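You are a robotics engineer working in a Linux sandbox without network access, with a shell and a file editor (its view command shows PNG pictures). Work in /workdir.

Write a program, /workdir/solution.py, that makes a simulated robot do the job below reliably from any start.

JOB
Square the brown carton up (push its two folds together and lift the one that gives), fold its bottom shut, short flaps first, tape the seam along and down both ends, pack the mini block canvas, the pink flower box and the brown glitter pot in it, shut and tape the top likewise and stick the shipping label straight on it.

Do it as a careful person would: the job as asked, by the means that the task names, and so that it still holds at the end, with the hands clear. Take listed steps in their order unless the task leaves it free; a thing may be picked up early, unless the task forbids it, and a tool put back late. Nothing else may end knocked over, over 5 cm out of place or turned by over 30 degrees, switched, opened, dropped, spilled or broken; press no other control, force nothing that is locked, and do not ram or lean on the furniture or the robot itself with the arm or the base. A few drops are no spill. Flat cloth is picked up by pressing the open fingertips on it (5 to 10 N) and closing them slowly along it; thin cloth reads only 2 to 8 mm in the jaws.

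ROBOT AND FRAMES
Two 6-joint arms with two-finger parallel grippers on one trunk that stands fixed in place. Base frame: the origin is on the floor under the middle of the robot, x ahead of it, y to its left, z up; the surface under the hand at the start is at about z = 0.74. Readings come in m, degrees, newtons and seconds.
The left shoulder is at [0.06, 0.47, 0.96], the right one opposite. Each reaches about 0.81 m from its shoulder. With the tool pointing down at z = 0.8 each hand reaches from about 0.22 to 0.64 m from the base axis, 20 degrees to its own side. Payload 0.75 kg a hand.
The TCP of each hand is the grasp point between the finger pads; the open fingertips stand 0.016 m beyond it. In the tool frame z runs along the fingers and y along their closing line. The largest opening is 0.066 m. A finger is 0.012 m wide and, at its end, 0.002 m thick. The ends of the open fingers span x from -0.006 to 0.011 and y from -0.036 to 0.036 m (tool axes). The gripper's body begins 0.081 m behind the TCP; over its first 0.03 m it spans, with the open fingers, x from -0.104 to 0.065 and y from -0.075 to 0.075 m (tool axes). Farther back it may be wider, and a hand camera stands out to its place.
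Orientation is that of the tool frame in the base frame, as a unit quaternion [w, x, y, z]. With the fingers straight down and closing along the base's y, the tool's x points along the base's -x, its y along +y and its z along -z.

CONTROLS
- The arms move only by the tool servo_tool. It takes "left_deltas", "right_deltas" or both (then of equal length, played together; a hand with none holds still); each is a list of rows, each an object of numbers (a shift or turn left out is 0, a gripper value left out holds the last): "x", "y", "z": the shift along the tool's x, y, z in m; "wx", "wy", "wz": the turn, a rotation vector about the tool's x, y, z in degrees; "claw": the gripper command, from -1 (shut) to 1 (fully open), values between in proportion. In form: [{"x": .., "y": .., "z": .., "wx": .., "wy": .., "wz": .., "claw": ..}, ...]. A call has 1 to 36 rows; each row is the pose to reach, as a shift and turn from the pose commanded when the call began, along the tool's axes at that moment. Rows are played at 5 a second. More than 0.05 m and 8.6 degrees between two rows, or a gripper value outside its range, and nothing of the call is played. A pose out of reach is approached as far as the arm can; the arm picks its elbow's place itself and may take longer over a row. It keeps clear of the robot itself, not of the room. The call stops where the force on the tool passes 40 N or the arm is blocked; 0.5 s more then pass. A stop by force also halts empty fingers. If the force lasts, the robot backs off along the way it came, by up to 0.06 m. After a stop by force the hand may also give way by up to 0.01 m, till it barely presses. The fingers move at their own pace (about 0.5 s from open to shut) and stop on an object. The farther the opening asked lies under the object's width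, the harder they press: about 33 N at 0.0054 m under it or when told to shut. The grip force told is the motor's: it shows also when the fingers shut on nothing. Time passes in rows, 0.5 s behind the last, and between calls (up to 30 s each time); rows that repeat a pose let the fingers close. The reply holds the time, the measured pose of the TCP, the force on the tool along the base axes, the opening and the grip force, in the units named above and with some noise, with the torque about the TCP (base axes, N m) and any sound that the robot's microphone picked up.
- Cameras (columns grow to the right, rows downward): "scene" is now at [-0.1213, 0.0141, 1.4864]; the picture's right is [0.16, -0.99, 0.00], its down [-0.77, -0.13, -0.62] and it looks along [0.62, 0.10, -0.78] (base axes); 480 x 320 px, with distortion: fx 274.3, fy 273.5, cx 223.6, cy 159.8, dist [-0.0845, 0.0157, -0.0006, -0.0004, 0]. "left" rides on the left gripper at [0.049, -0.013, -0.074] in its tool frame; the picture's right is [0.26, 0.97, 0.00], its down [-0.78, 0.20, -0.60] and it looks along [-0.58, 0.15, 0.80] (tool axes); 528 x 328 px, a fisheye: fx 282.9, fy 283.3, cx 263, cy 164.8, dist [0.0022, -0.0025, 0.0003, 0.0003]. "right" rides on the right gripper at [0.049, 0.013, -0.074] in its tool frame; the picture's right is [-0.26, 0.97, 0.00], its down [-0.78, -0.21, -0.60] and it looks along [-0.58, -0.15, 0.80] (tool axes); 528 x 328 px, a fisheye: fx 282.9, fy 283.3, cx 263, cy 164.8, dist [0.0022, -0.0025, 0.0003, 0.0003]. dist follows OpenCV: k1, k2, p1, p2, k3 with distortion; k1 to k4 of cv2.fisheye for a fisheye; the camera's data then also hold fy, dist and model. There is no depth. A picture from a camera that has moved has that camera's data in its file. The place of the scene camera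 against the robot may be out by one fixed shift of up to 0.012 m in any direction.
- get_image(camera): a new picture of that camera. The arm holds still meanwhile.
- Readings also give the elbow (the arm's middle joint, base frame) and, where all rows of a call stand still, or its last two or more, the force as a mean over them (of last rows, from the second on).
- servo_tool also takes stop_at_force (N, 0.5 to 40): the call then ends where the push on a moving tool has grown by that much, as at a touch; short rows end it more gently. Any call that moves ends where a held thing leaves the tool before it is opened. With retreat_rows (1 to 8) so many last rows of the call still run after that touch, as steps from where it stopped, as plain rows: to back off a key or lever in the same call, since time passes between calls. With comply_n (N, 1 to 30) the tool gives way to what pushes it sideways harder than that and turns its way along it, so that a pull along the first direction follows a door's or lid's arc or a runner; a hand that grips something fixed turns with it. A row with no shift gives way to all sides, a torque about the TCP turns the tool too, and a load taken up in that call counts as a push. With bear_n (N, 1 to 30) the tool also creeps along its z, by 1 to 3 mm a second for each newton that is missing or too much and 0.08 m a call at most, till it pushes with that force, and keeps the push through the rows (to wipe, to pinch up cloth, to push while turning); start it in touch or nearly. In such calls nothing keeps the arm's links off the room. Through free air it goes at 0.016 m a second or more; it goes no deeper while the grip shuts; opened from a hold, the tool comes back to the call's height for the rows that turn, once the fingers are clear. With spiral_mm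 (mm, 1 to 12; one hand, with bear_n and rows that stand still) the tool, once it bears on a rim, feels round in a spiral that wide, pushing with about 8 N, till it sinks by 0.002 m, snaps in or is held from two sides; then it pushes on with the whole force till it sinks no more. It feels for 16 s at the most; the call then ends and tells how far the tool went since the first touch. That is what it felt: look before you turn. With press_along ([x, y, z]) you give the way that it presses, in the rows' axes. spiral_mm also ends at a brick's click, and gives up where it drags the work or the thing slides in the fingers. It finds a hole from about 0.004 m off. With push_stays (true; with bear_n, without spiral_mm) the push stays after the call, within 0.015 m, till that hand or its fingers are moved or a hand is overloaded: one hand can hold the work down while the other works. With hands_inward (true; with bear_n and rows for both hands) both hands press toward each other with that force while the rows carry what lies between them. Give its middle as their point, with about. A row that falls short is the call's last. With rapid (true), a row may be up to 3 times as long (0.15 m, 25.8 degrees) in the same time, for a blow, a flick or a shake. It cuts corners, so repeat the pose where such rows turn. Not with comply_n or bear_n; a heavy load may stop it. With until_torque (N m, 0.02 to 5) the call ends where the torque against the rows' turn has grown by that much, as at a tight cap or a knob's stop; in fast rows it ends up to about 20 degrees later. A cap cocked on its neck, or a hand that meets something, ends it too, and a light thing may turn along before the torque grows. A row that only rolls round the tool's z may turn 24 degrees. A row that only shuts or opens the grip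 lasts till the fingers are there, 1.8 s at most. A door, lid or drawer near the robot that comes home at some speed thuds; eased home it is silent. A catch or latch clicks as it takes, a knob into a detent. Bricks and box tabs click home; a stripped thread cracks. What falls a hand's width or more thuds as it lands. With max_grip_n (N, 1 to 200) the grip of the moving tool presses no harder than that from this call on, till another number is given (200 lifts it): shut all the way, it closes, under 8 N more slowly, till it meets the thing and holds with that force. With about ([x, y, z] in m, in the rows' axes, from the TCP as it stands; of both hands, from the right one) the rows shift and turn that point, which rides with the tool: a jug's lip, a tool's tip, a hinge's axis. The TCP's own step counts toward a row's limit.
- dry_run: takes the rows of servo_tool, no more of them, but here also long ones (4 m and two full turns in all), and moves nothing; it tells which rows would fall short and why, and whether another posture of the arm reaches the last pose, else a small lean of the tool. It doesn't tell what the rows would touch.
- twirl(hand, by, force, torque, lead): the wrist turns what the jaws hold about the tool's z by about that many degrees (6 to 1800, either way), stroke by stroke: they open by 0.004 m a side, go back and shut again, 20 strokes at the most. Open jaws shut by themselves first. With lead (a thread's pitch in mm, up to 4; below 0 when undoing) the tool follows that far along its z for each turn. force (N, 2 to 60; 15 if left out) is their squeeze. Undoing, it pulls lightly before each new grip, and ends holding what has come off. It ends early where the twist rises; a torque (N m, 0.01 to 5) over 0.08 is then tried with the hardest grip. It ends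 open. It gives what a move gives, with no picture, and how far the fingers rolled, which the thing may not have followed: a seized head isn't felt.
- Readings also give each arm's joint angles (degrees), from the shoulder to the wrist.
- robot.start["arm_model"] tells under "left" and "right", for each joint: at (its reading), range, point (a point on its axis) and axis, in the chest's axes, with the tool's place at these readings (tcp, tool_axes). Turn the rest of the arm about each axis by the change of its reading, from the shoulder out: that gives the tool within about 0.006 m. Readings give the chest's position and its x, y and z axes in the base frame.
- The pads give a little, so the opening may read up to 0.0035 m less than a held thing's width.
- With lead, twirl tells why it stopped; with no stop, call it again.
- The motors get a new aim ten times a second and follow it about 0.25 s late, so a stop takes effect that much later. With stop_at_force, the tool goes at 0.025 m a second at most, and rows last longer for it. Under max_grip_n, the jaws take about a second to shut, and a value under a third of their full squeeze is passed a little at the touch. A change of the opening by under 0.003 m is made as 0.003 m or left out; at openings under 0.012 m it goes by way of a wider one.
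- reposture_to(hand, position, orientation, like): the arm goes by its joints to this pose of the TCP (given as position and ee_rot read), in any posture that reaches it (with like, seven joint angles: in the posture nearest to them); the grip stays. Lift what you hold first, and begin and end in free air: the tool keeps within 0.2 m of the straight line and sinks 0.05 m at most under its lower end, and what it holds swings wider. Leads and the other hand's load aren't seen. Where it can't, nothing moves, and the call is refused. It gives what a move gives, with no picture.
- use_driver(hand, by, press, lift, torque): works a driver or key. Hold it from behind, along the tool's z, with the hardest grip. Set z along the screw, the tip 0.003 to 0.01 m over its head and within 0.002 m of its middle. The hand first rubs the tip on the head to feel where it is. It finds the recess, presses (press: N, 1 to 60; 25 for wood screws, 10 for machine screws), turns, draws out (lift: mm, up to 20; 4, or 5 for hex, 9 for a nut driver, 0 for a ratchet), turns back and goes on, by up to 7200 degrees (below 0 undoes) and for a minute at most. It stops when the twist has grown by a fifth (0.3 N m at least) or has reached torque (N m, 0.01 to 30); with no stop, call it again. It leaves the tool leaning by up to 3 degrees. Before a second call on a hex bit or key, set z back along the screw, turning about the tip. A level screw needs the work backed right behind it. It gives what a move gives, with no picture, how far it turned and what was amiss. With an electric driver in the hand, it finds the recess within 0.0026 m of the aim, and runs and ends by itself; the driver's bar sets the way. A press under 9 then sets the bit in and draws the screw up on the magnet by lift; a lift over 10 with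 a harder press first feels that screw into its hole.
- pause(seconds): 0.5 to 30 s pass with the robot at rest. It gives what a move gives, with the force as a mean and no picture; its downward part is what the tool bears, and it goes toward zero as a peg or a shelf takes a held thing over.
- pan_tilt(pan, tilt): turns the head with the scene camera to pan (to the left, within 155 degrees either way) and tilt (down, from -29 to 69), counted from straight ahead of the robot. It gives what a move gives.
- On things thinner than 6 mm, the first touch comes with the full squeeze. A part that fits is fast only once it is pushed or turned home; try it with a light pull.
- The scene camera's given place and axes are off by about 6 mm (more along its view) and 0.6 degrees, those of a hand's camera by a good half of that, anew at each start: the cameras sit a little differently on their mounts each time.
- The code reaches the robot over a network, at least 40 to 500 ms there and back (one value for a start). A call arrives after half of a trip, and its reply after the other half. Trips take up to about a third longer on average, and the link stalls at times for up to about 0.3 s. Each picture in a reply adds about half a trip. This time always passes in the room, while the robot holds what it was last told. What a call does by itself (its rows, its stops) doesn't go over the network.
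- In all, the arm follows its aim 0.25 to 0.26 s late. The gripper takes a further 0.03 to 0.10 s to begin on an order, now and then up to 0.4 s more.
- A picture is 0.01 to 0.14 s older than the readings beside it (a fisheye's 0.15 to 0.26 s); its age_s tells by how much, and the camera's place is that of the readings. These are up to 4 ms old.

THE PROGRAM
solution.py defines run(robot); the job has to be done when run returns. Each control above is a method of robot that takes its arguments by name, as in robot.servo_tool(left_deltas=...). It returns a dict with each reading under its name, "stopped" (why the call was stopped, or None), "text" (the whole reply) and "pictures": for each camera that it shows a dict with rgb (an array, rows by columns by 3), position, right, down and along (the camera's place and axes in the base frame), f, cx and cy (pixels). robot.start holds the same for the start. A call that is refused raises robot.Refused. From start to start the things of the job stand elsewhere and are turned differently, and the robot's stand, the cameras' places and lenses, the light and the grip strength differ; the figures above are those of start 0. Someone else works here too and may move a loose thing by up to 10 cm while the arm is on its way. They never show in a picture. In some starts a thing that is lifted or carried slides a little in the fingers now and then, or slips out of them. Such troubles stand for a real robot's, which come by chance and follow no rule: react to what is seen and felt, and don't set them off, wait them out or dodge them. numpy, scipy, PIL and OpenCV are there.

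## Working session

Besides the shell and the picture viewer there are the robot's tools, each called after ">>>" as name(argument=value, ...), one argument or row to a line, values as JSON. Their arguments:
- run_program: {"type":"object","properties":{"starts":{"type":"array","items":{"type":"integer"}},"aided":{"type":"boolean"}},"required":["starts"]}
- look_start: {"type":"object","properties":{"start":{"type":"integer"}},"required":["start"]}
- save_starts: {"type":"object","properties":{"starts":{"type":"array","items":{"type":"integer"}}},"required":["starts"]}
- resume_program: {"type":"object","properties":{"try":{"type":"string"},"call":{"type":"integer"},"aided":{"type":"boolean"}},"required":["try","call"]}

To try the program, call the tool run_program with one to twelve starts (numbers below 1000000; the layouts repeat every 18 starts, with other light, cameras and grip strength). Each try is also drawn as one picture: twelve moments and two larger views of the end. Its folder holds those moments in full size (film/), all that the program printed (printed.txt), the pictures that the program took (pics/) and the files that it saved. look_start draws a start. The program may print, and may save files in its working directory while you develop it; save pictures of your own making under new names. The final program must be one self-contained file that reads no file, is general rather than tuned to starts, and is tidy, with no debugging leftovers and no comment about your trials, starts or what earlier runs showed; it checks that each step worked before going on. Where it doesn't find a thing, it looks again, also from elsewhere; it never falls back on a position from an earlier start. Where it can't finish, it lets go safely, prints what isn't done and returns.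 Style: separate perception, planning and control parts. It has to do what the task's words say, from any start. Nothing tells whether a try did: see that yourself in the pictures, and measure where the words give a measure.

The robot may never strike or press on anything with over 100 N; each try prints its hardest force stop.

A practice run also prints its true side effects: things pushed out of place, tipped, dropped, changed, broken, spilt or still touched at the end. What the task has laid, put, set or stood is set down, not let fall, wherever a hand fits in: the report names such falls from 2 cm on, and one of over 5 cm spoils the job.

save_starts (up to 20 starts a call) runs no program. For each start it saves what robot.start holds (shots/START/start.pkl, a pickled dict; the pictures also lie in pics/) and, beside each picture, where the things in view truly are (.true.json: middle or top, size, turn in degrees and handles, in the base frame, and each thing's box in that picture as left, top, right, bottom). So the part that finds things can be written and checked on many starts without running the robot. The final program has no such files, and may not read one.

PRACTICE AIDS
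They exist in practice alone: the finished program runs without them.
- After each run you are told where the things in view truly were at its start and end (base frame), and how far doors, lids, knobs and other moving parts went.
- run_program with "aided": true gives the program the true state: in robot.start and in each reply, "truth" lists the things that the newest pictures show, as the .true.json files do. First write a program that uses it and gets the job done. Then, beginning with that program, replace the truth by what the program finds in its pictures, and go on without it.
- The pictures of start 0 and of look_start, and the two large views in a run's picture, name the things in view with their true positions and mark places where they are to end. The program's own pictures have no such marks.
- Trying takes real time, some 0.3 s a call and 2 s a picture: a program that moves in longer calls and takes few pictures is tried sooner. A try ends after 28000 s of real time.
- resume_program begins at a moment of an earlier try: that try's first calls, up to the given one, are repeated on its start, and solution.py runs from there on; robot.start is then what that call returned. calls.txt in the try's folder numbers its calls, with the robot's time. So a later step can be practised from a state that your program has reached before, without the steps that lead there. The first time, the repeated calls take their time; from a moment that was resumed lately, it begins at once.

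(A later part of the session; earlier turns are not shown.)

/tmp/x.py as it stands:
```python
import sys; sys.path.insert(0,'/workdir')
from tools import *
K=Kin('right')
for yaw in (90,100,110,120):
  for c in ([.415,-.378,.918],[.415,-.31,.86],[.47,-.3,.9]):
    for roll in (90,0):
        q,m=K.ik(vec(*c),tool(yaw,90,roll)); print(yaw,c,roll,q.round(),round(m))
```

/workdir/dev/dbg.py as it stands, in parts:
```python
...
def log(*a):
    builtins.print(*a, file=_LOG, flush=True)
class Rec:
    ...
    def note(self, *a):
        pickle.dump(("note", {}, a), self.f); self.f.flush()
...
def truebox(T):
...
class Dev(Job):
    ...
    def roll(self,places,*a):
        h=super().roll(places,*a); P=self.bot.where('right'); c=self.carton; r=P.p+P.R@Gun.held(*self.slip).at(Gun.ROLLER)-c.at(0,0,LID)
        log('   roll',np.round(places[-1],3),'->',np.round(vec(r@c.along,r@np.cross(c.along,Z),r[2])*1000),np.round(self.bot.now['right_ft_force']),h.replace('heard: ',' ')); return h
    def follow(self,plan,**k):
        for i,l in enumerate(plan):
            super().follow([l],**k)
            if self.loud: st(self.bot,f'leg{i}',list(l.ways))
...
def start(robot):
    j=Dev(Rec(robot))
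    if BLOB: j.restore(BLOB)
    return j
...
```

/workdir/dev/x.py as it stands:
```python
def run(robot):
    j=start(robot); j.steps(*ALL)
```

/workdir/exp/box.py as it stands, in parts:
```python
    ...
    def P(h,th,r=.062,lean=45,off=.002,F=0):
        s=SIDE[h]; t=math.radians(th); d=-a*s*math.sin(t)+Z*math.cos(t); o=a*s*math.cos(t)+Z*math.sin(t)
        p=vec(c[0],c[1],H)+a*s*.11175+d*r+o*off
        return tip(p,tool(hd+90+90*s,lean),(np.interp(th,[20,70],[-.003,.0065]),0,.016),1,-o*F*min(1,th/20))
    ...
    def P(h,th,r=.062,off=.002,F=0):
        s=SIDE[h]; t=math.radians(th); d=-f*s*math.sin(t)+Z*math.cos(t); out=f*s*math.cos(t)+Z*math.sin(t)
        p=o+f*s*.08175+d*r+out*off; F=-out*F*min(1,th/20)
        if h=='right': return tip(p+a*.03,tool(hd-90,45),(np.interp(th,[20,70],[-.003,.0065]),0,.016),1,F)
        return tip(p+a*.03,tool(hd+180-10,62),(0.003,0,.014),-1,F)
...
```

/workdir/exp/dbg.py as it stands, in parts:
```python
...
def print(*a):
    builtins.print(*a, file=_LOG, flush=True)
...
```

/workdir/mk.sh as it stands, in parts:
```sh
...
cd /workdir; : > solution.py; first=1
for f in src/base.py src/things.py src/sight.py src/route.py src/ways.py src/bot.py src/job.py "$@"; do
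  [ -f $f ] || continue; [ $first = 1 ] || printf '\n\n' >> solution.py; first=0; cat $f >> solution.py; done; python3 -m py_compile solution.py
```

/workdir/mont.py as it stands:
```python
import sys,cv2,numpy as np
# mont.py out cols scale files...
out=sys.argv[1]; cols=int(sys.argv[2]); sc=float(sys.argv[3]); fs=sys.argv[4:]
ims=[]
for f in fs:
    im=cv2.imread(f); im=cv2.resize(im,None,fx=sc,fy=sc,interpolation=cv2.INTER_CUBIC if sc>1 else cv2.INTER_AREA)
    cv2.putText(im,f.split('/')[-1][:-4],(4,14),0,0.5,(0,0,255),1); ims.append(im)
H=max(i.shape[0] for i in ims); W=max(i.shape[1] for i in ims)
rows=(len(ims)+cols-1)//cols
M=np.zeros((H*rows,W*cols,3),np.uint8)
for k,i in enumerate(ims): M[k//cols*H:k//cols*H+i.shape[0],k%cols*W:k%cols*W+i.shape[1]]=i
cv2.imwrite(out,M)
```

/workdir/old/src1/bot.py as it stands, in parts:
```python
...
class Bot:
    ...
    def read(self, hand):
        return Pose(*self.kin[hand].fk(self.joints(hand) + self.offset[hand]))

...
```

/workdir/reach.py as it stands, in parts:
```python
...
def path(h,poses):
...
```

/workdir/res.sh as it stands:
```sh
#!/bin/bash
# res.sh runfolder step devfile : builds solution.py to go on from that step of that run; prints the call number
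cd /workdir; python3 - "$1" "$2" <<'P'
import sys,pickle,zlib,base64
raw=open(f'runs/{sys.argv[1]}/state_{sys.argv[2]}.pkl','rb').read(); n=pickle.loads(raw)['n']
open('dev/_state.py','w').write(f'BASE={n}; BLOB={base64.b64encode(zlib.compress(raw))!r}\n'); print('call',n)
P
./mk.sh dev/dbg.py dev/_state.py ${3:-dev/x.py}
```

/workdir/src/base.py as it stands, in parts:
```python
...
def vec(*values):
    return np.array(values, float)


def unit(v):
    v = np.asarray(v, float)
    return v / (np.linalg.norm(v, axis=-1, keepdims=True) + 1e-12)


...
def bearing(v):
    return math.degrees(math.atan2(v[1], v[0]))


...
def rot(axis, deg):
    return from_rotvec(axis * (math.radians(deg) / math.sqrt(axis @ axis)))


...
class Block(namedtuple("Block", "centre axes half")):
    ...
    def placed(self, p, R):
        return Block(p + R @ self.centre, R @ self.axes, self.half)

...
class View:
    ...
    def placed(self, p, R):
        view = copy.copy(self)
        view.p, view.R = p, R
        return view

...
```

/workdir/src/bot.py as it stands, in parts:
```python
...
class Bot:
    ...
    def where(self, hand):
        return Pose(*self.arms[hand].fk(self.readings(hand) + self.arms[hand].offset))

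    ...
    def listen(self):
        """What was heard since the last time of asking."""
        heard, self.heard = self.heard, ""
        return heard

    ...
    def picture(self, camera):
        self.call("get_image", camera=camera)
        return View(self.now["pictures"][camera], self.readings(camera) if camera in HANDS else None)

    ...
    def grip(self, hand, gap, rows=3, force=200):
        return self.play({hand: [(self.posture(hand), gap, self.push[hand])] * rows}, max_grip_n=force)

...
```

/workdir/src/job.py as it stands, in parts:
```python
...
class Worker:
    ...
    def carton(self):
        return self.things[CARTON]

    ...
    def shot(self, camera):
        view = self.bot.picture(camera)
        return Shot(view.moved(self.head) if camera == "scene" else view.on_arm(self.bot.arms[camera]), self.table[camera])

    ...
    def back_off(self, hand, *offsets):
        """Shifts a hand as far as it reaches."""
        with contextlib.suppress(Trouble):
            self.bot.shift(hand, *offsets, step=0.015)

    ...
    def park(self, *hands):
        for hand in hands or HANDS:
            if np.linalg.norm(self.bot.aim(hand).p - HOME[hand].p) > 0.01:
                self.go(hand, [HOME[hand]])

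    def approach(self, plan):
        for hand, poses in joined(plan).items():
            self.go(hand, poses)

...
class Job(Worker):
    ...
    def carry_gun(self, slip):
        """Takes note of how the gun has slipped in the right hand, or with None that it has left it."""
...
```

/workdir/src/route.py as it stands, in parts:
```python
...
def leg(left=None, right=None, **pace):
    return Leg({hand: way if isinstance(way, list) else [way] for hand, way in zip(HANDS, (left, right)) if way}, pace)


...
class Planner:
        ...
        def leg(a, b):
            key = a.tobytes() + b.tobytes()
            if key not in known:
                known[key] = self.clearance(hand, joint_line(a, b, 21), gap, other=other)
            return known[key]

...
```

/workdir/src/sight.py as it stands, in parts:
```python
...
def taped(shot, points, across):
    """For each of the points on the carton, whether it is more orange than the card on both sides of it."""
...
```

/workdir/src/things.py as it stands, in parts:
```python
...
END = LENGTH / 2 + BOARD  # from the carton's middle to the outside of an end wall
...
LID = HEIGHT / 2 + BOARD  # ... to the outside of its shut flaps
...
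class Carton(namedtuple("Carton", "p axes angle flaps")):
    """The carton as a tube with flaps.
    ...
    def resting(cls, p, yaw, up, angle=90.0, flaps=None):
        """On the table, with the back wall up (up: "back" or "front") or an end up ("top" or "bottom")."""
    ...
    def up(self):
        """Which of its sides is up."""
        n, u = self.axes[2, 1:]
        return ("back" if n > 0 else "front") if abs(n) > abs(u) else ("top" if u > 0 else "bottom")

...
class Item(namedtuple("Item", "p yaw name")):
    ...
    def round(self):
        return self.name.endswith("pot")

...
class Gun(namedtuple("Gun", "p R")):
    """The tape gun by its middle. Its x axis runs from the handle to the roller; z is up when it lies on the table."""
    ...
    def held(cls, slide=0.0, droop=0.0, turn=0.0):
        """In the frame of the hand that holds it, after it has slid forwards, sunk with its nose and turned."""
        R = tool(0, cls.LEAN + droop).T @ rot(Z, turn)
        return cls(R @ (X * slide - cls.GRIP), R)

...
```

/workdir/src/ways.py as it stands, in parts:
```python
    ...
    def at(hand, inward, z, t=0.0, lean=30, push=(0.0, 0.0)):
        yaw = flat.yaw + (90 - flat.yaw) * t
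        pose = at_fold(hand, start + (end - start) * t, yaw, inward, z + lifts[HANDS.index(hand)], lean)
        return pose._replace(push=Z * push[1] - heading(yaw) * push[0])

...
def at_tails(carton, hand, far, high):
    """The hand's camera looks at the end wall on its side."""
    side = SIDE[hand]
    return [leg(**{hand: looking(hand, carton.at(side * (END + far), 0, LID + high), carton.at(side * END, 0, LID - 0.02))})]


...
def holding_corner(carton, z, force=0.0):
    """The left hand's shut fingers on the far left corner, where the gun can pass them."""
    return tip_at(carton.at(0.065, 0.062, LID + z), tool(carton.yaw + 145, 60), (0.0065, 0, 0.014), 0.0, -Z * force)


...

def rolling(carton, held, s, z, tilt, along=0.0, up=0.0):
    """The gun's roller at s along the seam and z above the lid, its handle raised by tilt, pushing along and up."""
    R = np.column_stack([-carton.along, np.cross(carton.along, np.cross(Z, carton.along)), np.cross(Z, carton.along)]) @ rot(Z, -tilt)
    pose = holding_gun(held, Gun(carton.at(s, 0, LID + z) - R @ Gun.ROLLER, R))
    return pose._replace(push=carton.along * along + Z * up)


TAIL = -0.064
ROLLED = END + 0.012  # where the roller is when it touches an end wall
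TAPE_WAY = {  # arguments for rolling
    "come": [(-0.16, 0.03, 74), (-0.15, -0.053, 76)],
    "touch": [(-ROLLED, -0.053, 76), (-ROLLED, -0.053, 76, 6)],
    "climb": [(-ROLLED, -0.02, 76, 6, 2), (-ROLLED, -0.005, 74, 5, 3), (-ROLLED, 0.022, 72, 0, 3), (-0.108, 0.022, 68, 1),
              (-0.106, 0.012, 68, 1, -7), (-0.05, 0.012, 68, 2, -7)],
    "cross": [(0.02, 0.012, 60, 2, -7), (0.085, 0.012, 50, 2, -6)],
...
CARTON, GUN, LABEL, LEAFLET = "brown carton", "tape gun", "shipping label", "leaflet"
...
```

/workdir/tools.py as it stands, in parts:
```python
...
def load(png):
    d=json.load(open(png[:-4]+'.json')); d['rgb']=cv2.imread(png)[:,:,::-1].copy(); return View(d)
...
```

```bash
cd /workdir && python3 mont.py v/a.png 2 1.6 runs/085_start0/pics/263_scene.png runs/085_start0/pics/264_left.png runs/085_start0/pics/268_scene.png runs/085_start0/pics/274_scene.png; python3 - <<'P'
import pickle,numpy as np,sys
sys.path.insert(0,'.')
f=open('runs/085_start0/rec.pkl','rb')
R=[]
try:
    while 1: R.append(pickle.load(f))
except EOFError: pass
for n,k,o in R[:4]:
    if isinstance(o,dict) and o.get('truth'):
        for t in o['truth']:
            if 'tape' in t['name']: print(n,k,{a:b for a,b in t.items() if a!='box'})
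P
```

```text
start {} {'name': 'red tape gun', 'centre': [0.329, -0.05, 1.017], 'size': [0.307, 0.125, 0.058], 'yaw': -66.0, 'tilt': 90, 'foot_top_z': [0.854, 1.18], 'handles': [[0.302, 0.009, 1.087]]}
servo_tool {'max_grip_n': 200} {'name': 'red tape gun', 'centre': [0.329, -0.05, 1.017], 'size': [0.307, 0.125, 0.058], 'yaw': -66.0, 'tilt': 90, 'foot_top_z': [0.854, 1.18], 'handles': [[0.303, 0.009, 1.087]]}
get_image {'camera': 'scene'} {'name': 'red tape gun', 'centre': [0.329, -0.05, 1.017], 'size': [0.307, 0.125, 0.058], 'yaw': -66.0, 'tilt': 90, 'foot_top_z': [0.854, 1.18], 'handles': [[0.303, 0.009, 1.087]]}
get_image {'camera': 'left'} {'name': 'red tape gun', 'centre': [0.329, -0.05, 1.017], 'size': [0.307, 0.125, 0.058], 'yaw': -65.0, 'tilt': 90, 'foot_top_z': [0.854, 1.18], 'handles': [[0.303, 0.009, 1.087]]}
```

View /workdir/v/a.png

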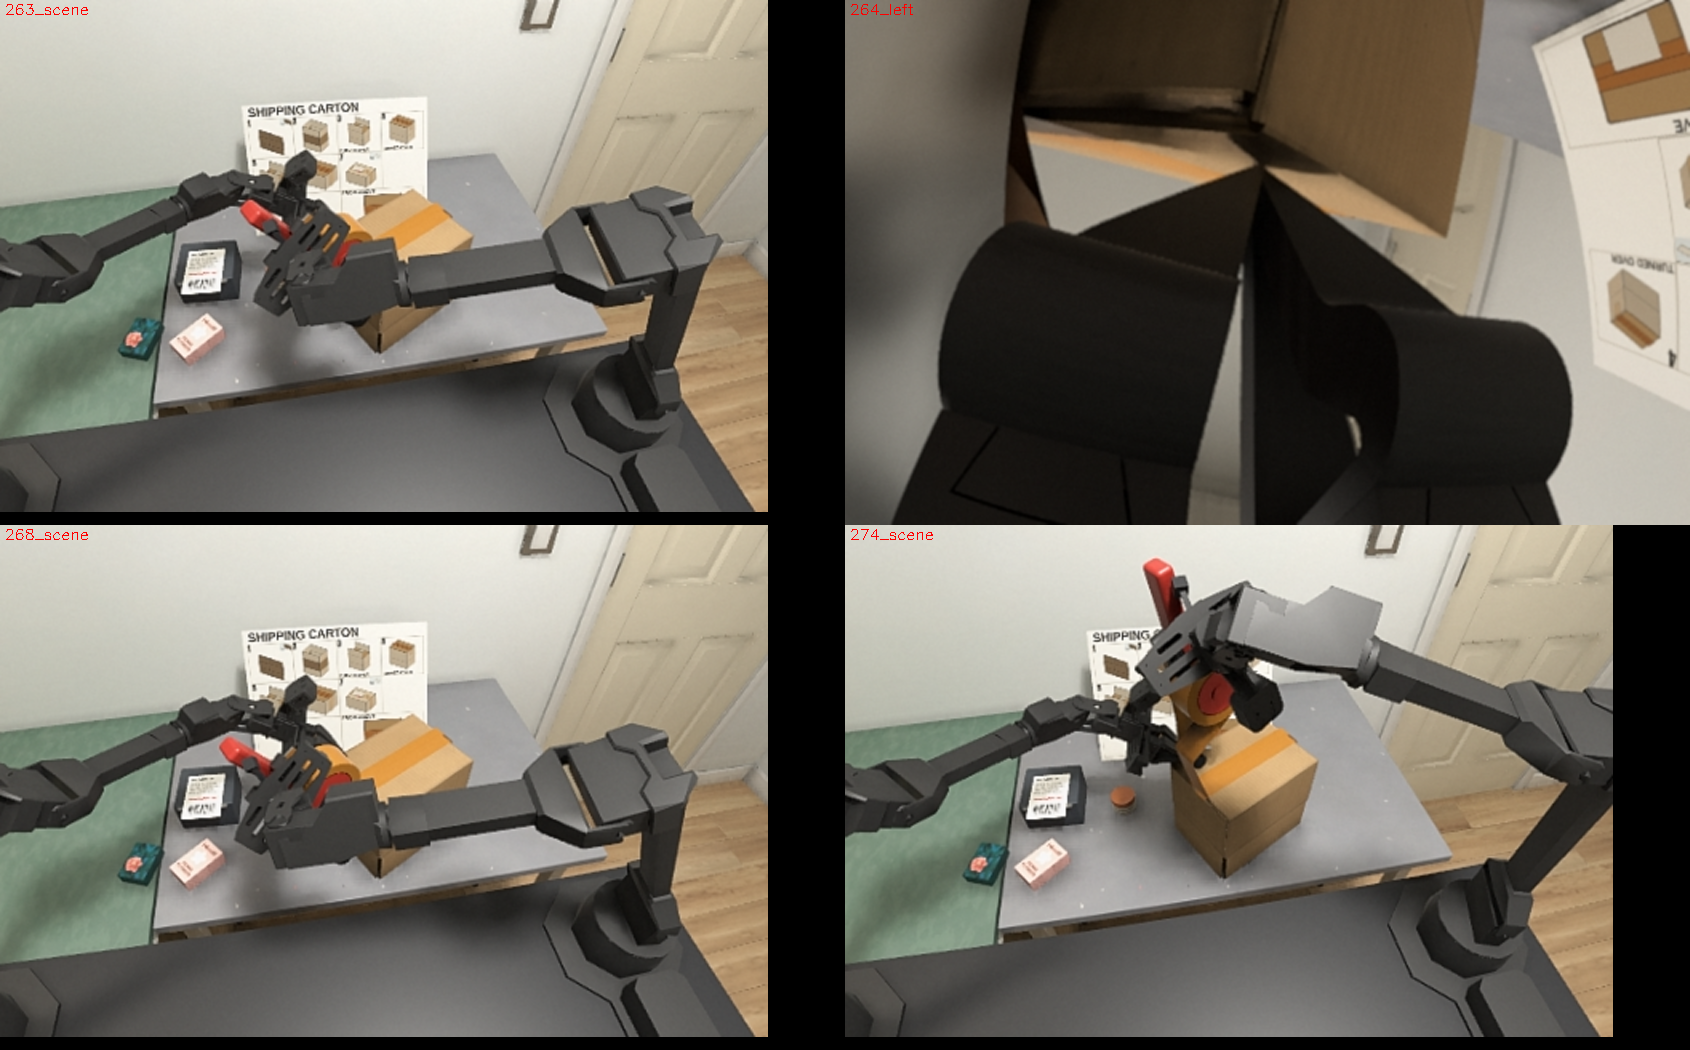

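```bash
cd /workdir && sed -n 55,82p runs/084_start0/log.txt | cut -c1-170; sed -n 1,3p runs/084_start0/calls.txt | cut -c1-200; tail -32 runs/084_start0/calls.txt | cut -c1-110; ls runs/084_start0/*.pkl
```

```text
   see n=168 carton [ 0.395 -0.173] 111 s0.82 err[-2.  3. -1.] 0 tilt0 bBf=48 fBf=46 lBf=96 lw=90 rBf=96 rw=90
   hug 1.0 [ 0.4  -0.18] 115 [6, 10, 0] 0s
   see n=169 carton [ 0.395 -0.173] 111 s0.82 err[-2.  3. -1.] 0 tilt0 bBf=48 fBf=46 lBf=96 lw=90 rBf=96 rw=90
   see n=173 carton [ 0.394 -0.173] 111 s0.79 err[-2.  3. -1.] 0 tilt0 bBf=48 bw=90 fBf=46 lBf=96 lw=90 rBf=96 rw=90
   recognised n=185 bottom [ 0.398 -0.183] 117 a90 err[-2.  3. -1.] 1 tilt0 bBf=48 bw=92 fBf=46 lBf=96 rBf=96 rw=88
   see n=186 carton [ 0.398 -0.183] 117 s0.80 err[-2.  3. -1.] 1 tilt0 bBf=48 bw=92 fBf=46 lBf=96 rBf=96 rw=88
   see n=188 carton [ 0.398 -0.182] 117 s0.71 err[-2.  4. -1.] 1 tilt0 bBf=48 bw=92 fBf=46 lBf=96 lw=88 rBf=96 rw=88
   see n=192 pe gun [ 0.528 -0.465] -4 s0.71
   !! call 193 STOP short
   see n=195 pe gun* [ 0.53  -0.466] -5 s0.65 err[-1.  4.  0.] -1
   gun slip [1. 0. 0.] true lean 0 [ 4. -4.  1.]
   see n=201 carton [ 0.398 -0.181] 116 s0.70 err[-1.  5. -1.] 0 tilt0 bBf=90 bw=92 fBf=90 lBf=96 lw=88 rw=88
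   roll [-0.15  -0.053 76.   ] -> [-148.    1.  -52.] [-0. -2.  2.] 
   gun slip [ 4. -0.  0.] true lean 1 [ 4.  3. -1.]
   roll [-0.126 -0.053 76.     6.   ] -> [-120.    1.  -54.] [-1. -9. -5.] 
   roll [-0.05   0.012 68.     2.    -7.   ] -> [-46.  -1.  10.] [-3. -7.  2.]  rip, rip, rip rip
   roll [ 0.085  0.012 50.     2.    -6.   ] -> [93. -0.  8.] [ -1. -12.   0.]  rip, rip, rip, rip
   gun slip [ 1. -0.  1.] true lean -0 [ 5.  5. -2.]
   roll [ 0.135 -0.008 30.   ] -> [134.  -3.  -9.] [ -0. -19.  -6.]  rip
   roll [ 0.126 -0.064 28.    -4.5   -1.   ] -> [120.  -6. -66.] [-2.  4.  0.] 
   roll [ 0.126 -0.064 36.    -5.   ] -> [116.  -4. -63.] [-0. 24. -7.] 
   roll [ 0.126 -0.064 42.    -6.   ] -> [110.  -4. -59.] [-0. 24. -6.] 
   roll [ 0.126 -0.064 48.    -7.   ] -> [112.  -5. -54.] [-2. 24. -3.] 
   roll [ 0.126 -0.064 52.    -8.   ] -> [100.  -4. -53.] [-1. 21. -2.] 
   roll [ 0.126 -0.064 56.    -9.   ] -> [101.  -5. -51.] [-3. 21. -1.] 
TROUBLE the tape is not cut
1 1.3 s pan_tilt
2 3.7 s servo_tool
3 6.5 s servo_tool
190 340.9 s servo_tool
191 343.5 s servo_tool
192 343.6 s get_image
193 346.4 s servo_tool
194 347.6 s servo_tool
195 347.7 s get_image
196 349.8 s servo_tool
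197 351.8 s servo_tool
198 353.8 s servo_tool
199 355.2 s servo_tool
200 355.3 s get_image
201 355.5 s get_image
202 359.6 s servo_tool
203 362.2 s servo_tool
204 364.6 s servo_tool
205 364.6 s get_image
206 367.1 s servo_tool
207 373.7 s servo_tool
208 375.3 s servo_tool
209 376.9 s servo_tool
210 379.9 s servo_tool
211 386.5 s servo_tool
212 387.9 s servo_tool
213 388.0 s get_image
214 390.7 s servo_tool
215 396.5 s servo_tool
216 400.5 s servo_tool
217 402.5 s servo_tool
218 404.3 s servo_tool
219 406.1 s servo_tool
220 407.7 s servo_tool
221 409.3 s servo_tool
runs/084_start0/rec.pkl
runs/084_start0/state_fold_long_flaps.pkl
runs/084_start0/state_fold_short_flaps.pkl
runs/084_start0/state_look_round.pkl
runs/084_start0/state_make_room.pkl
runs/084_start0/state_square.pkl
runs/084_start0/state_tape.pkl
runs/084_start0/state_turn_up_bottom.pkl
```

```bash
cd /workdir && grep -n "^def \|^class \|^    def " src/base.py src/sight.py | cut -c1-150; sed -n '/^def locate/,/^def favours/p' src/sight.py
```

```text
src/base.py:31:class Trouble(Exception):
src/base.py:35:def vec(*values):
src/base.py:39:def unit(v):
src/base.py:44:def sin(deg):
src/base.py:48:def cos(deg):
src/base.py:52:def wrap(deg, period=360.0):
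src/base.py:56:def heading(deg):
src/base.py:60:def bearing(v):
src/base.py:64:def at_height(p, z):
src/base.py:68:def apart(p, q):
src/base.py:73:def from_rotvec(w):
src/base.py:77:def rotvec(R):
src/base.py:81:def rot(axis, deg):
src/base.py:85:def angle_between(A, B):
src/base.py:89:def tool(yaw, lean=0.0, roll=0.0):
src/base.py:94:def tip_at(p, R, tip, gap=None, push=ZERO):
src/base.py:99:def shifted(pose, by):
src/base.py:103:def pieces(a, b, step, turn):
src/base.py:108:def between(a, b, t):
src/base.py:112:class Block(namedtuple("Block", "centre axes half")):
src/base.py:116:    def spanning(cls, low, high):
src/base.py:120:    def placed(self, p, R):
src/base.py:123:    def points(self, spacing=1.0):
src/base.py:128:    def distance(self, points):
src/base.py:133:class Arm:
src/base.py:140:    def __init__(self, hand, error=np.zeros(15)):
src/base.py:146:    def chain(self, q):
src/base.py:161:    def fk(self, q):
src/base.py:164:    def ik(self, p, R, near=None):
src/base.py:187:    def flipped(q):
src/base.py:191:    def margin(self, q):
src/base.py:196:    def weight(self, q):
src/base.py:204:class View:
src/base.py:207:    def __init__(self, picture, joints=None):
src/base.py:218:    def placed(self, p, R):
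src/base.py:223:    def moved(self, x):
src/base.py:227:    def in_hand(self, arm):
src/base.py:232:    def on_arm(self, arm):
src/base.py:237:    def project(self, points):
src/base.py:254:    def rays(self, uv):
src/base.py:261:    def on_level(self, uv, z):
src/sight.py:5:def ramp(values, low, high):
src/sight.py:9:def sample(image, uv, outside=None):
src/sight.py:14:def level_grid(centre, half, cell):
src/sight.py:20:def table_colour(views):
src/sight.py:32:class Shot:
src/sight.py:37:    def __init__(self, view, table):
src/sight.py:49:    def like(self, colour):
src/sight.py:67:    def unmasked(self):
src/sight.py:74:def hulls(view, solids):
src/sight.py:82:def outline(view, solids):
src/sight.py:102:def profiles(view, points, ahead, reach):
src/sight.py:110:def peak_of(scores, offsets):
src/sight.py:117:def along_edge(image, grid, normal):
src/sight.py:122:def watch_outline(shot, likeness, model, place=None):
src/sight.py:126:    def observe(x, reach):
src/sight.py:146:def watch_creases(shot, model, place):
src/sight.py:150:    def points(x, more=0.0):
src/sight.py:154:    def observe(x, reach):
src/sight.py:165:def adjust(observers, spread, reaches):
src/sight.py:185:def search(shot, thing, span, turns, ring=0.016):
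src/sight.py:191:    def cast(solid):
src/sight.py:211:def locate(shot, thing, span, turn):
src/sight.py:227:def silhouette(view, solids):
src/sight.py:234:def favours(shot, thing, rival):
src/sight.py:240:def gun_slip(shot, hand, slip):
src/sight.py:242:    def gun(slip, shift=ZERO):
src/sight.py:252:def taped(shot, points, across):
src/sight.py:254:    def warmth(offsets):
src/sight.py:261:def watch_fingers(shots, place):
src/sight.py:271:def calibrate(flat, scene, shots):
src/sight.py:276:    def watch(shot, place):
src/sight.py:280:    def arm(hand, x):
src/sight.py:283:    def placing(method, hand):
def locate(shot, thing, span, turn):
    """The thing as a shot shows it, within span and turn of where it was thought to be; and how well it fits."""
    if isinstance(thing, Label):
        shot = shot.unmasked()
    if isinstance(thing, Item) and thing.round:
        turn = 0
    if span > 0.04:
        thing, _ = search(shot, thing, span, np.linspace(-turn, turn, 2 * math.ceil(turn / 8) + 1))
        span, turn = 0.02, min(turn, 8)
    thing, score = search(shot, thing, span, np.linspace(-turn, turn, 2 * math.ceil(turn / 3) + 1))
    observer = watch_outline(shot, shot.like(thing.colour), lambda x: thing.nudged(x).solids())
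    spread = (0.01, 0.01, 4, 8) if isinstance(thing, Carton) and thing.up == "back" else (0.01, 0.01, 4)
    x, _ = adjust([observer], spread, (8, 5, 3) if shot.view.fisheye else (4, 3, 2))
    return thing.nudged(x), score


def silhouette(view, solids):
    mask = np.zeros(view.rgb.shape[:2], np.int16)
    for solid in solids:
        cv2.fillConvexPoly(mask, cv2.convexHull(np.round(view.project(solid) * 16).astype(np.int32)), 1, shift=4)
    return mask


def favours(shot, thing, rival):
```

```bash
cd /workdir && cat >> dev/dbg.py <<'E'
def tp(j,tag=''):
    j.bot.picture('scene'); T=j.bot.robot.T; c,M,s=truebox(j.bot.robot.last); g=T['red tape gun']; P=j.bot.where('right')
    G=Gun.held(*j.slip).placed(P.p,P.R); d=np.array(g['centre'])-g['handles'][0]; d0=G.R@vec(.087,.0184,0)
    R=rot(unit(np.cross(d0,d)),math.degrees(math.acos(min(1,unit(d0)@unit(d)))))@G.R
    r=np.array(g['centre'])+R@Gun.ROLLER-c; a=M[:,0]
    log('   TP',tag,'box',np.round(c*1000),f'yaw{bearing(a):.1f} up{np.round(M[:2,2]*57)} roller',np.round(vec(r@a,r@np.cross(a,Z),r[2]-LID)*1000),f'tilt{math.degrees(math.asin(-R[2,0])):.0f} |d|{np.linalg.norm(d)*1000:.0f}',' '.join(w for w in s.split() if 'tf' in w),j.bot.listen())
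E
cat > dev/x2.py <<'E'
def run(robot):
    j=start(robot)
    j.note(CARTON,Carton.resting(vec(.398,-.181,0),116,'bottom',90,{(1,'short'):0,(1,'long'):0,(-1,'short'):95,(-1,'long'):90}))
    j.carry_gun(vec(.001,0,1)); j.bot.grip('right',0.0,1); tp(j,'0')
    j.follow([leg(left=[holding_corner(j.carton, 0), holding_corner(j.carton, 0, 16)], step=0.008, hold=2)]); tp(j,'held')
    j.roll(TAPE_WAY['round']); tp(j,'round')
    j.roll([(ROLLED,-.008,28),(ROLLED,-.008,28,-6.5),(ROLLED,-.008,28,-6.5)]); tp(j,'on')
    for z in (-.027,-.046,-.064): j.roll([(ROLLED,z,28,-6.5,-1)]); tp(j,'down')
    for t in (36,42,48,54):
        h=j.roll([(ROLLED,TAIL,t,-7)]); tp(j,'cut')
        if 'snap' in h: break
    j.roll(TAPE_WAY['leave'][:2],.015); tp(j,'left')
    j.back_off("left", Z * 0.025 + j.carton.along * 0.02); j.park('left'); j.roll(TAPE_WAY['leave'][2:],.015); j.shot('scene')
E
./res.sh 084_start0 tape dev/x2.py
```

```text
call 166
```

>>> resume_program(
  try="084_start0",
  call=213,
  aided=true,
)

```text
start 0: the program ran to its end; ended at 429 s after 28 calls; force stops 0; side effects: tape gun is still touched; picture: runs/086_start0/film.png
truly, at the start (base frame, m): brown carton middle [0.422, -0.118, 0.742], turned -86.0 degrees; mini block canvas middle [0.333, 0.07, 0.757], turned -72.0 degrees; brown carton inside top [0.373, -0.122, 0.823], turned -86.0 degrees; pink flower box middle [0.364, 0.203, 0.757], turned -141.0 degrees; brown glitter pot middle [0.497, 0.037, 0.76], turned -92.0 degrees; shipping label middle [0.49, 0.184, 0.815], turned -94.0 degrees; label feeder middle [0.516, 0.182, 0.777], turned -94.0 degrees; brown carton back bottom flap middle [0.339, -0.285, 0.751], turned to 0.0 degrees (shut 90.0, open 0.0);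 brown carton left bottom flap middle [0.328, -0.095, 0.748], turned to 0.0 degrees (shut 90.0, open 0.0); brown carton back wall middle [0.435, -0.278, 0.751], turned to 178.0 degrees (shut 90.0, open 0.0); brown carton left wall middle [0.42, -0.088, 0.748], turned to 2.0 degrees (shut 90.0, open 0.0); brown carton front bottom flap middle [0.326, -0.125, 0.742], turned to 0.0 degrees (shut 90.0, open 0.0); brown carton back top flap middle [0.531, -0.27, 0.751], turned to 0.0 degrees (shut 90.0, open 0.0); brown carton left top flap middle [0.512, -0.081, 0.748], turned to 0.0 degrees (shut 90.0, open 0.0); brown carton front top flap middle [0.518, -0.111, 0.742], turned to 0.0 degrees (shut 90.0, open 0.0); carton leaflet middle [0.728, -0.132, 0.873], turned -94.0 degrees
truly, at the end (base frame, m): brown carton middle [0.324, -0.22, 0.876], turned -63.0 degrees; mini block canvas middle [0.385, 0.317, 0.757], turned 70.0 degrees; brown carton inside top [0.397, -0.184, 0.926], turned -63.0 degrees; pink flower box middle [0.364, 0.203, 0.757], turned -141.0 degrees; brown glitter pot middle [0.497, 0.037, 0.76], turned -92.0 degrees; shipping label middle [0.49, 0.184, 0.815], turned -94.0 degrees; red tape gun middle [0.449, -0.276, 1.133], turned -65.0 degrees; brown carton right bottom flap middle [0.432, -0.25, 0.924], turned to 96.4 degrees (shut 90.0, open 0.0); brown carton back bottom flap middle [0.437, -0.171, 0.932], turned to 90.4 degrees (shut 90.0, open 0.0); brown carton front bottom flap middle [0.36, -0.202, 0.932], turned to 90.4 degrees (shut 90.0, open 0.0); brown carton left bottom flap middle [0.365, -0.123, 0.924], turned to 96.2 degrees (shut 90.0, open 0.0); brown carton right wall middle [0.449, -0.287, 0.876], turned to 87.6 degrees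 (shut 90.0, open 0.0); brown carton back wall middle [0.473, -0.153, 0.876], turned to 92.4 degrees (shut 90.0, open 0.0); label feeder middle [0.516, 0.182, 0.777], turned -94.0 degrees; brown carton left wall middle [0.349, -0.087, 0.876], turned to 87.6 degrees (shut 90.0, open 0.0); brown carton back top flap middle [0.473, -0.153, 0.78], turned to 0.4 degrees (shut 90.0, open 0.0)
truly, parts that move: brown carton back bottom flap turns from 90 (shut) to 0 (open) degrees: 0 at the start, 0 to 90.7 on the way, 90.4 at the end; brown carton left bottom flap turns from 90 (shut) to 0 (open) degrees: 0 at the start, 0 to 163.9 on the way, 96.2 at the end; brown carton back wall turns from 90 (shut) to 0 (open) degrees: 178 at the start, 45 to 178 on the way, 92.4 at the end; brown carton left wall turns from 90 (shut) to 0 (open) degrees: 2 at the start, 2 to 135 on the way, 87.6 at the end; brown carton front bottom flap turns from 90 (shut) to 0 (open) degrees: 0 at the start, 0 to 90.5 on the way, 90.4 at the end; brown carton back top flap turns from 90 (shut) to 0 (open) degrees: 0 at the start, 0 to 8.1 on the way, 0.4 at the end; brown carton left top flap turns from 90 (shut) to 0 (open) degrees: 0 at the start, 0 to 0 on the way, -0 at the end; brown carton front top flap turns from 90 (shut) to 0 (open) degrees: 0 at the start, -2.8 to 1 on the way, 0.9 at the end
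```

```bash
cd /workdir && cut -c1-190 runs/086_start0/log.txt
```

```text
   TP 0 box [ 398. -187.  876.] yaw115.0 up[0. 0.] roller [94.  3.  9.] tilt51 |d|95  
   TP held box [ 398. -187.  876.] yaw115.0 up[0. 0.] roller [93.  4. 10.] tilt51 |d|95  
   roll [ 0.135 -0.008 30.   ] -> [137.  -4.  -8.] [ -1. -21.  -6.]  rip
   TP round box [ 398. -187.  876.] yaw115.0 up[0. 0.] roller [140.  -2. -13.] tilt33 |d|95  
   roll [ 0.126 -0.008 28.    -6.5  ] -> [119.  -5.  -8.] [-1. 28. -5.]  rip
   TP on box [ 398. -187.  876.] yaw115.0 up[0. 0.] roller [131.  -5. -23.] tilt34 |d|95  
   roll [ 0.126 -0.027 28.    -6.5   -1.   ] -> [117.  -6. -27.] [ -3. -14.  -4.]  rip, rip
   TP down box [ 398. -187.  876.] yaw115.0 up[0. 0.] roller [130. -10. -44.] tilt34 |d|95  
   roll [ 0.126 -0.046 28.    -6.5   -1.   ] -> [117.  -5. -43.] [-2.  5.  0.] 
   TP down box [ 398. -187.  876.] yaw115.0 up[0. 0.] roller [131.  -8. -60.] tilt34 |d|95  
   roll [ 0.126 -0.064 28.    -6.5   -1.   ] -> [116.  -6. -61.] [-3.  4.  1.] 
   TP down box [ 398. -187.  876.] yaw115.0 up[0. 0.] roller [130.  -8. -77.] tilt34 |d|95  
   roll [ 0.126 -0.064 36.    -7.   ] -> [108.  -4. -59.] [ 0. 23. -8.] 
   TP cut box [ 398. -187.  876.] yaw115.0 up[ 0. -0.] roller [132. -10. -81.] tilt44 |d|95  
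   roll [ 0.126 -0.064 42.    -7.   ] -> [106.  -4. -54.] [-1. 23. -4.] 
   TP cut box [ 398. -187.  876.] yaw115.1 up[0. 0.] roller [131. -14. -73.] tilt48 |d|96  
   roll [ 0.126 -0.064 48.    -7.   ] -> [110.  -4. -52.] [-1. 22. -3.] 
   TP cut box [ 398. -187.  876.] yaw115.1 up[0. 0.] roller [138. -12. -70.] tilt54 |d|95  
   roll [ 0.126 -0.064 54.    -7.   ] -> [114.  -4. -51.] [-2. 22. -2.] 
   TP cut box [ 398. -187.  876.] yaw115.1 up[0. 0.] roller [144. -14. -65.] tilt60 |d|95  
   roll [ 0.17  0.04 70.  ] -> [172.  -1.  42.] [  0.   3. -10.]  snap
   TP left box [ 398. -187.  876.] yaw115.1 up[0. 0.] roller [199.  -1.  37.] tilt79 |d|96  
   roll [-0.12  0.06 65.  ] -> [-118.    4.   58.] [9. 9. 1.] 
```

```bash
cd /workdir && ls runs/086_start0/pics | tail -2; python3 - <<'P'
import cv2,glob
f=sorted(glob.glob('runs/086_start0/pics/*scene.png'))[-1]
a=cv2.resize(cv2.imread(f)[80:260,150:350],None,fx=4,fy=4,interpolation=cv2.INTER_CUBIC)
b=cv2.imread('runs/086_start0/film.png'); print(b.shape)
b=b[-b.shape[0]*2//5:]
b=cv2.resize(b,(b.shape[1]*720//b.shape[0],720))[:,:1100]
import numpy as np
cv2.imwrite('v/a.png',np.hstack([a,b]))
P
```

```text
280_scene.json
280_scene.png
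(1000, 1280, 3)
```

View /workdir/v/a.png

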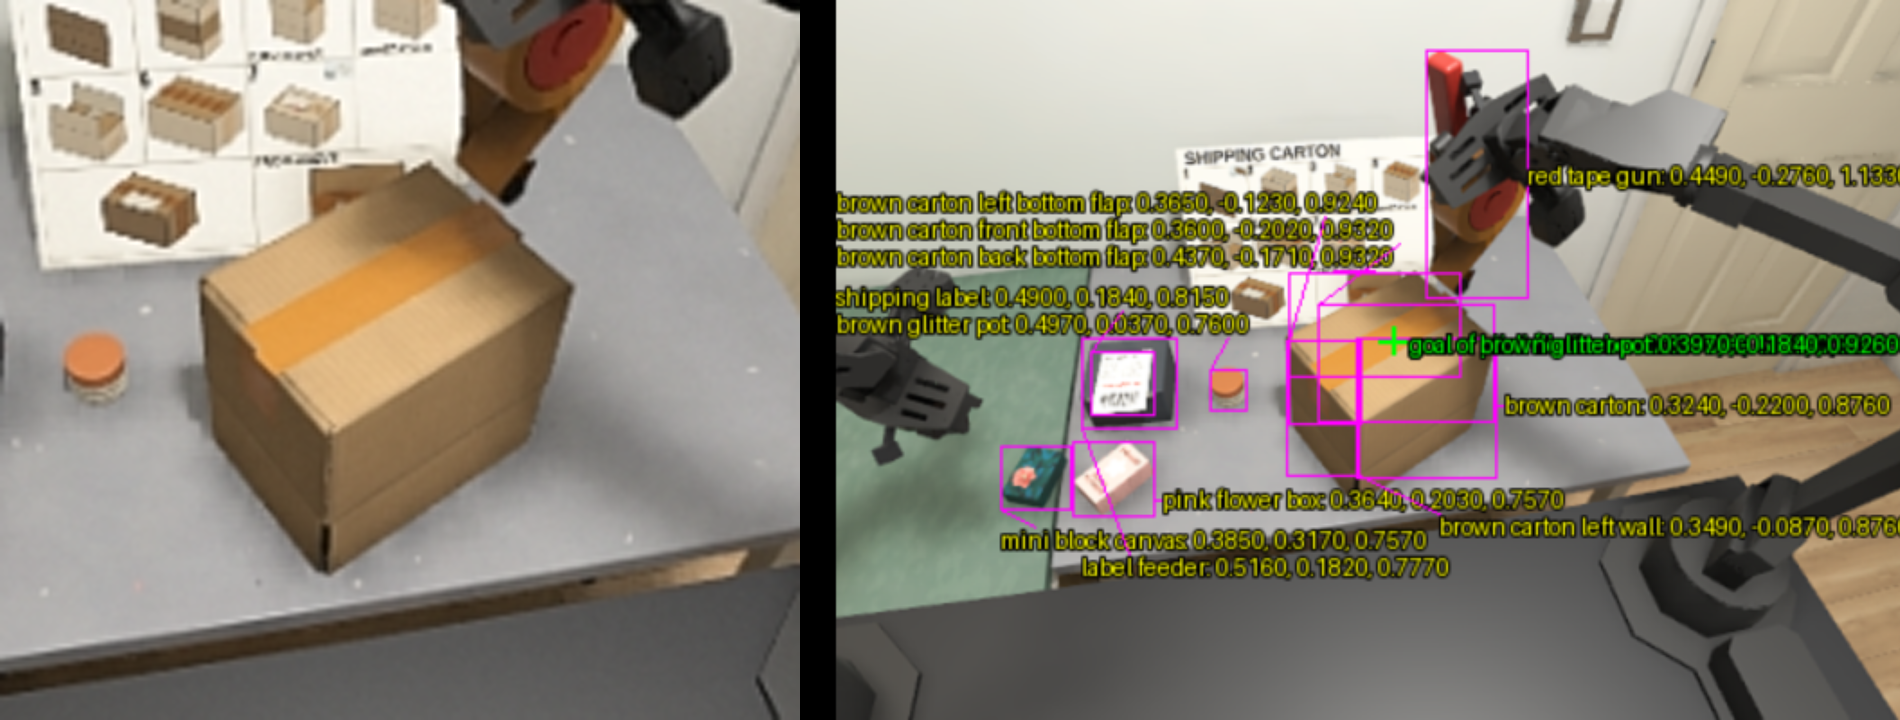

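```bash
cd /workdir && python3 - <<'P'
s=open('src/ways.py').read()
s=s.replace('''def rolling(carton, held, s, z, tilt, along=0.0, up=0.0):
    """The gun's roller at s along the seam and z above the lid, its handle raised by tilt, pushing along and up."""''','''def rolling(carton, held, s, z, tilt, along=0.0, up=0.0, n=0.0):
    """The gun's roller at s along the seam, n across it and z above the lid, its handle raised by tilt, pushing along and up."""''')
s=s.replace("Gun(carton.at(s, 0, LID + z) - R @ Gun.ROLLER, R))","Gun(carton.at(s, n, LID + z) - R @ Gun.ROLLER, R))")
open('src/ways.py','w').write(s)
P
cat > dev/x2.py <<'E'
def run(robot):
    j=start(robot)
    j.note(CARTON,Carton.resting(vec(.398,-.181,0),116,'bottom',90,{(1,'short'):0,(1,'long'):0,(-1,'short'):95,(-1,'long'):90}))
    j.carry_gun(vec(.001,0,1)); j.bot.grip('right',0.0,1)
    j.follow([leg(left=[holding_corner(j.carton, 0), holding_corner(j.carton, 0, 16)], step=0.008, hold=2)])
    j.roll(TAPE_WAY['round']); N=.008
    j.roll([(ROLLED,-.004,26,0,0,N/2),(ROLLED,-.004,26,-6,0,N)]); tp(j,'on')
    for z in (-.016,-.028,-.04,-.052,-.064,-.076): j.roll([(ROLLED,z,26,-6,-1,N)]); tp(j,'down')
    j.roll([(ROLLED,-.05,26,-6,0,N)]); tp(j,'up')
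    for t in (33,38,43,48):
        h=j.roll([(ROLLED,-.05,t,-7,0,N)]); tp(j,'cut')
        if 'snap' in h: break
    j.roll(TAPE_WAY['leave'][:2],.015)
    j.back_off("left", Z * 0.025 + j.carton.along * 0.02); j.park('left'); j.roll(TAPE_WAY['leave'][2:],.015)
    j.approach(at_tails(j.carton,'left',.14,.06)); sh=j.shot('left'); c=j.carton
    log(np.round(100*taped(sh,np.array([c.at(END,0,LID-z) for z in np.arange(.012,.1,.006)]),np.cross(c.along,Z))))
E
./res.sh 084_start0 tape dev/x2.py
```

```text
call 166
```

>>> resume_program(
  try="084_start0",
  call=213,
  aided=true,
)

```text
start 0: the program ran to its end; ended at 434 s after 31 calls; force stops 0; side effects: tape gun is still touched; picture: runs/087_start0/film.png
truly, at the start (base frame, m): brown carton middle [0.422, -0.118, 0.742], turned -86.0 degrees; mini block canvas middle [0.333, 0.07, 0.757], turned -72.0 degrees; brown carton inside top [0.373, -0.122, 0.823], turned -86.0 degrees; pink flower box middle [0.364, 0.203, 0.757], turned -141.0 degrees; brown glitter pot middle [0.497, 0.037, 0.76], turned -92.0 degrees; shipping label middle [0.49, 0.184, 0.815], turned -94.0 degrees; label feeder middle [0.516, 0.182, 0.777], turned -94.0 degrees; brown carton back bottom flap middle [0.339, -0.285, 0.751], turned to 0.0 degrees (shut 90.0, open 0.0); brown carton left bottom flap middle [0.328, -0.095, 0.748], turned to 0.0 degrees (shut 90.0, open 0.0); brown carton back wall middle [0.435, -0.278, 0.751], turned to 178.0 degrees (shut 90.0, open 0.0); brown carton left wall middle [0.42, -0.088, 0.748], turned to 2.0 degrees (shut 90.0, open 0.0); brown carton front bottom flap middle [0.326, -0.125, 0.742], turned to 0.0 degrees (shut 90.0, open 0.0); brown carton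 back top flap middle [0.531, -0.27, 0.751], turned to 0.0 degrees (shut 90.0, open 0.0); brown carton left top flap middle [0.512, -0.081, 0.748], turned to 0.0 degrees (shut 90.0, open 0.0); brown carton front top flap middle [0.518, -0.111, 0.742], turned to 0.0 degrees (shut 90.0, open 0.0); carton leaflet middle [0.728, -0.132, 0.873], turned -94.0 degrees
truly, at the end (base frame, m): brown carton middle [0.324, -0.22, 0.876], turned -63.0 degrees; mini block canvas middle [0.385, 0.317, 0.757], turned 70.0 degrees; brown carton inside top [0.397, -0.184, 0.926], turned -63.0 degrees; pink flower box middle [0.364, 0.203, 0.757], turned -141.0 degrees; brown glitter pot middle [0.497, 0.037, 0.76], turned -92.0 degrees; shipping label middle [0.49, 0.184, 0.815], turned -94.0 degrees; red tape gun middle [0.448, -0.276, 1.135], turned -65.0 degrees; brown carton left wall middle [0.349, -0.087, 0.876], turned to 87.6 degrees (shut 90.0, open 0.0); brown carton left bottom flap middle [0.365, -0.123, 0.924], turned to 96.2 degrees (shut 90.0, open 0.0); brown carton front bottom flap middle [0.36, -0.202, 0.932], turned to 90.4 degrees (shut 90.0, open 0.0); brown carton back bottom flap middle [0.437, -0.171, 0.932], turned to 90.4 degrees (shut 90.0, open 0.0); brown carton left top flap middle [0.349, -0.087, 0.784], turned to -0.0 degrees (shut 90.0, open 0.0); brown carton back wall middle [0.473, -0.153, 0.876], turned to 92.4 degrees (shut 90.0, open 0.0); brown carton right bottom flap middle [0.432, -0.25, 0.924], turned to 96.4 degrees (shut 90.0, open 0.0); brown carton front top flap middle [0.325, -0.22, 0.78], turned to 0.9 degrees (shut 90.0, open 0.0); brown carton back top flap middle [0.473, -0.153, 0.78], turned to 0.4 degrees (shut 90.0, open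 0.0)
truly, parts that move: brown carton back bottom flap turns from 90 (shut) to 0 (open) degrees: 0 at the start, 0 to 90.5 on the way, 90.4 at the end; brown carton left bottom flap turns from 90 (shut) to 0 (open) degrees: 0 at the start, 0 to 96.2 on the way, 96.2 at the end; brown carton back wall turns from 90 (shut) to 0 (open) degrees: 178 at the start, 92.4 to 178 on the way, 92.4 at the end; brown carton left wall turns from 90 (shut) to 0 (open) degrees: 2 at the start, 2 to 87.6 on the way, 87.6 at the end; brown carton front bottom flap turns from 90 (shut) to 0 (open) degrees: 0 at the start, 0 to 90.4 on the way, 90.4 at the end; brown carton back top flap turns from 90 (shut) to 0 (open) degrees: 0 at the start, 0 to 0.4 on the way, 0.4 at the end; brown carton left top flap turns from 90 (shut) to 0 (open) degrees: 0 at the start, 0 to 0 on the way, -0 at the end; brown carton front top flap turns from 90 (shut) to 0 (open) degrees: 0 at the start, 0 to 0.9 on the way, 0.9 at the end
```

```bash
cd /workdir && cut -c1-150 runs/087_start0/log.txt | sed 's/box \[.*\] yaw/yaw/'; cp $(ls runs/087_start0/pics/*left.png | tail -1) v/a.png
```

```text
   roll [ 0.135 -0.008 30.   ] -> [136.  -4.  -7.] [ -1. -21.  -6.]  rip
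   roll [ 0.126 -0.004 26.    -6.     0.     0.008] -> [120.   5.  -3.] [ -4. -18.  -6.]  rip
   TP on yaw115.0 up[0. 0.] roller [130.   3. -17.] tilt31 |d|96  
   roll [ 0.126 -0.016 26.    -6.    -1.     0.008] -> [118.   4. -15.] [-2. -2. -1.]  rip
   TP down yaw115.0 up[0. 0.] roller [131.   0. -31.] tilt32 |d|95  
   roll [ 0.126 -0.028 26.    -6.    -1.     0.008] -> [118.   4. -24.] [-2.  4.  0.] 
   TP down yaw115.0 up[0. 0.] roller [131.  -0. -41.] tilt32 |d|96  
   roll [ 0.126 -0.04  26.    -6.    -1.     0.008] -> [118.   4. -37.] [-3.  5.  0.]  rip
   TP down yaw115.0 up[0. 0.] roller [130.  -1. -53.] tilt32 |d|96  
   roll [ 0.126 -0.052 26.    -6.    -1.     0.008] -> [118.   3. -49.] [-2.  4.  0.] 
   TP down yaw115.0 up[ 0. -0.] roller [130.  -1. -65.] tilt32 |d|96  
   roll [ 0.126 -0.064 26.    -6.    -1.     0.008] -> [118.   3. -61.] [-3.  5.  0.] 
   TP down yaw115.0 up[ 0. -0.] roller [131.  -1. -78.] tilt32 |d|95  
   roll [ 0.126 -0.076 26.    -6.    -1.     0.008] -> [118.   4. -74.] [-2.  1. -0.] 
   TP down yaw115.0 up[ 0. -0.] roller [130.   1. -89.] tilt32 |d|95  
   roll [ 0.126 -0.05  26.    -6.     0.     0.008] -> [117.   5. -50.] [ -1.  12. -10.] 
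   TP up yaw115.1 up[0. 0.] roller [131.  -0. -67.] tilt33 |d|95  
   roll [ 0.126 -0.05  33.    -7.     0.     0.008] -> [109.   3. -45.] [ 0. 25. -6.] 
   TP cut yaw115.1 up[0. 0.] roller [131.  -5. -67.] tilt40 |d|95  
   roll [ 0.126 -0.05  38.    -7.     0.     0.008] -> [107.   3. -46.] [ 1. 21. -7.] 
   TP cut yaw115.1 up[0. 0.] roller [133.  -8. -67.] tilt45 |d|94  
   roll [ 0.126 -0.05  43.    -7.     0.     0.008] -> [107.   2. -46.] [ 1. 25. -6.]  snap
   TP cut yaw115.1 up[0. 0.] roller [133.  -8. -65.] tilt50 |d|96  
   roll [ 0.17  0.04 70.  ] -> [170.  -0.  41.] [  0.   1. -10.] 
   roll [-0.12  0.06 65.  ] -> [-119.    3.   60.] [9. 9. 1.] 
[80. 76. 66. 42. 39. 36. 36. 34. 24.  0. -1. -1. -1. -1. -2.]
```

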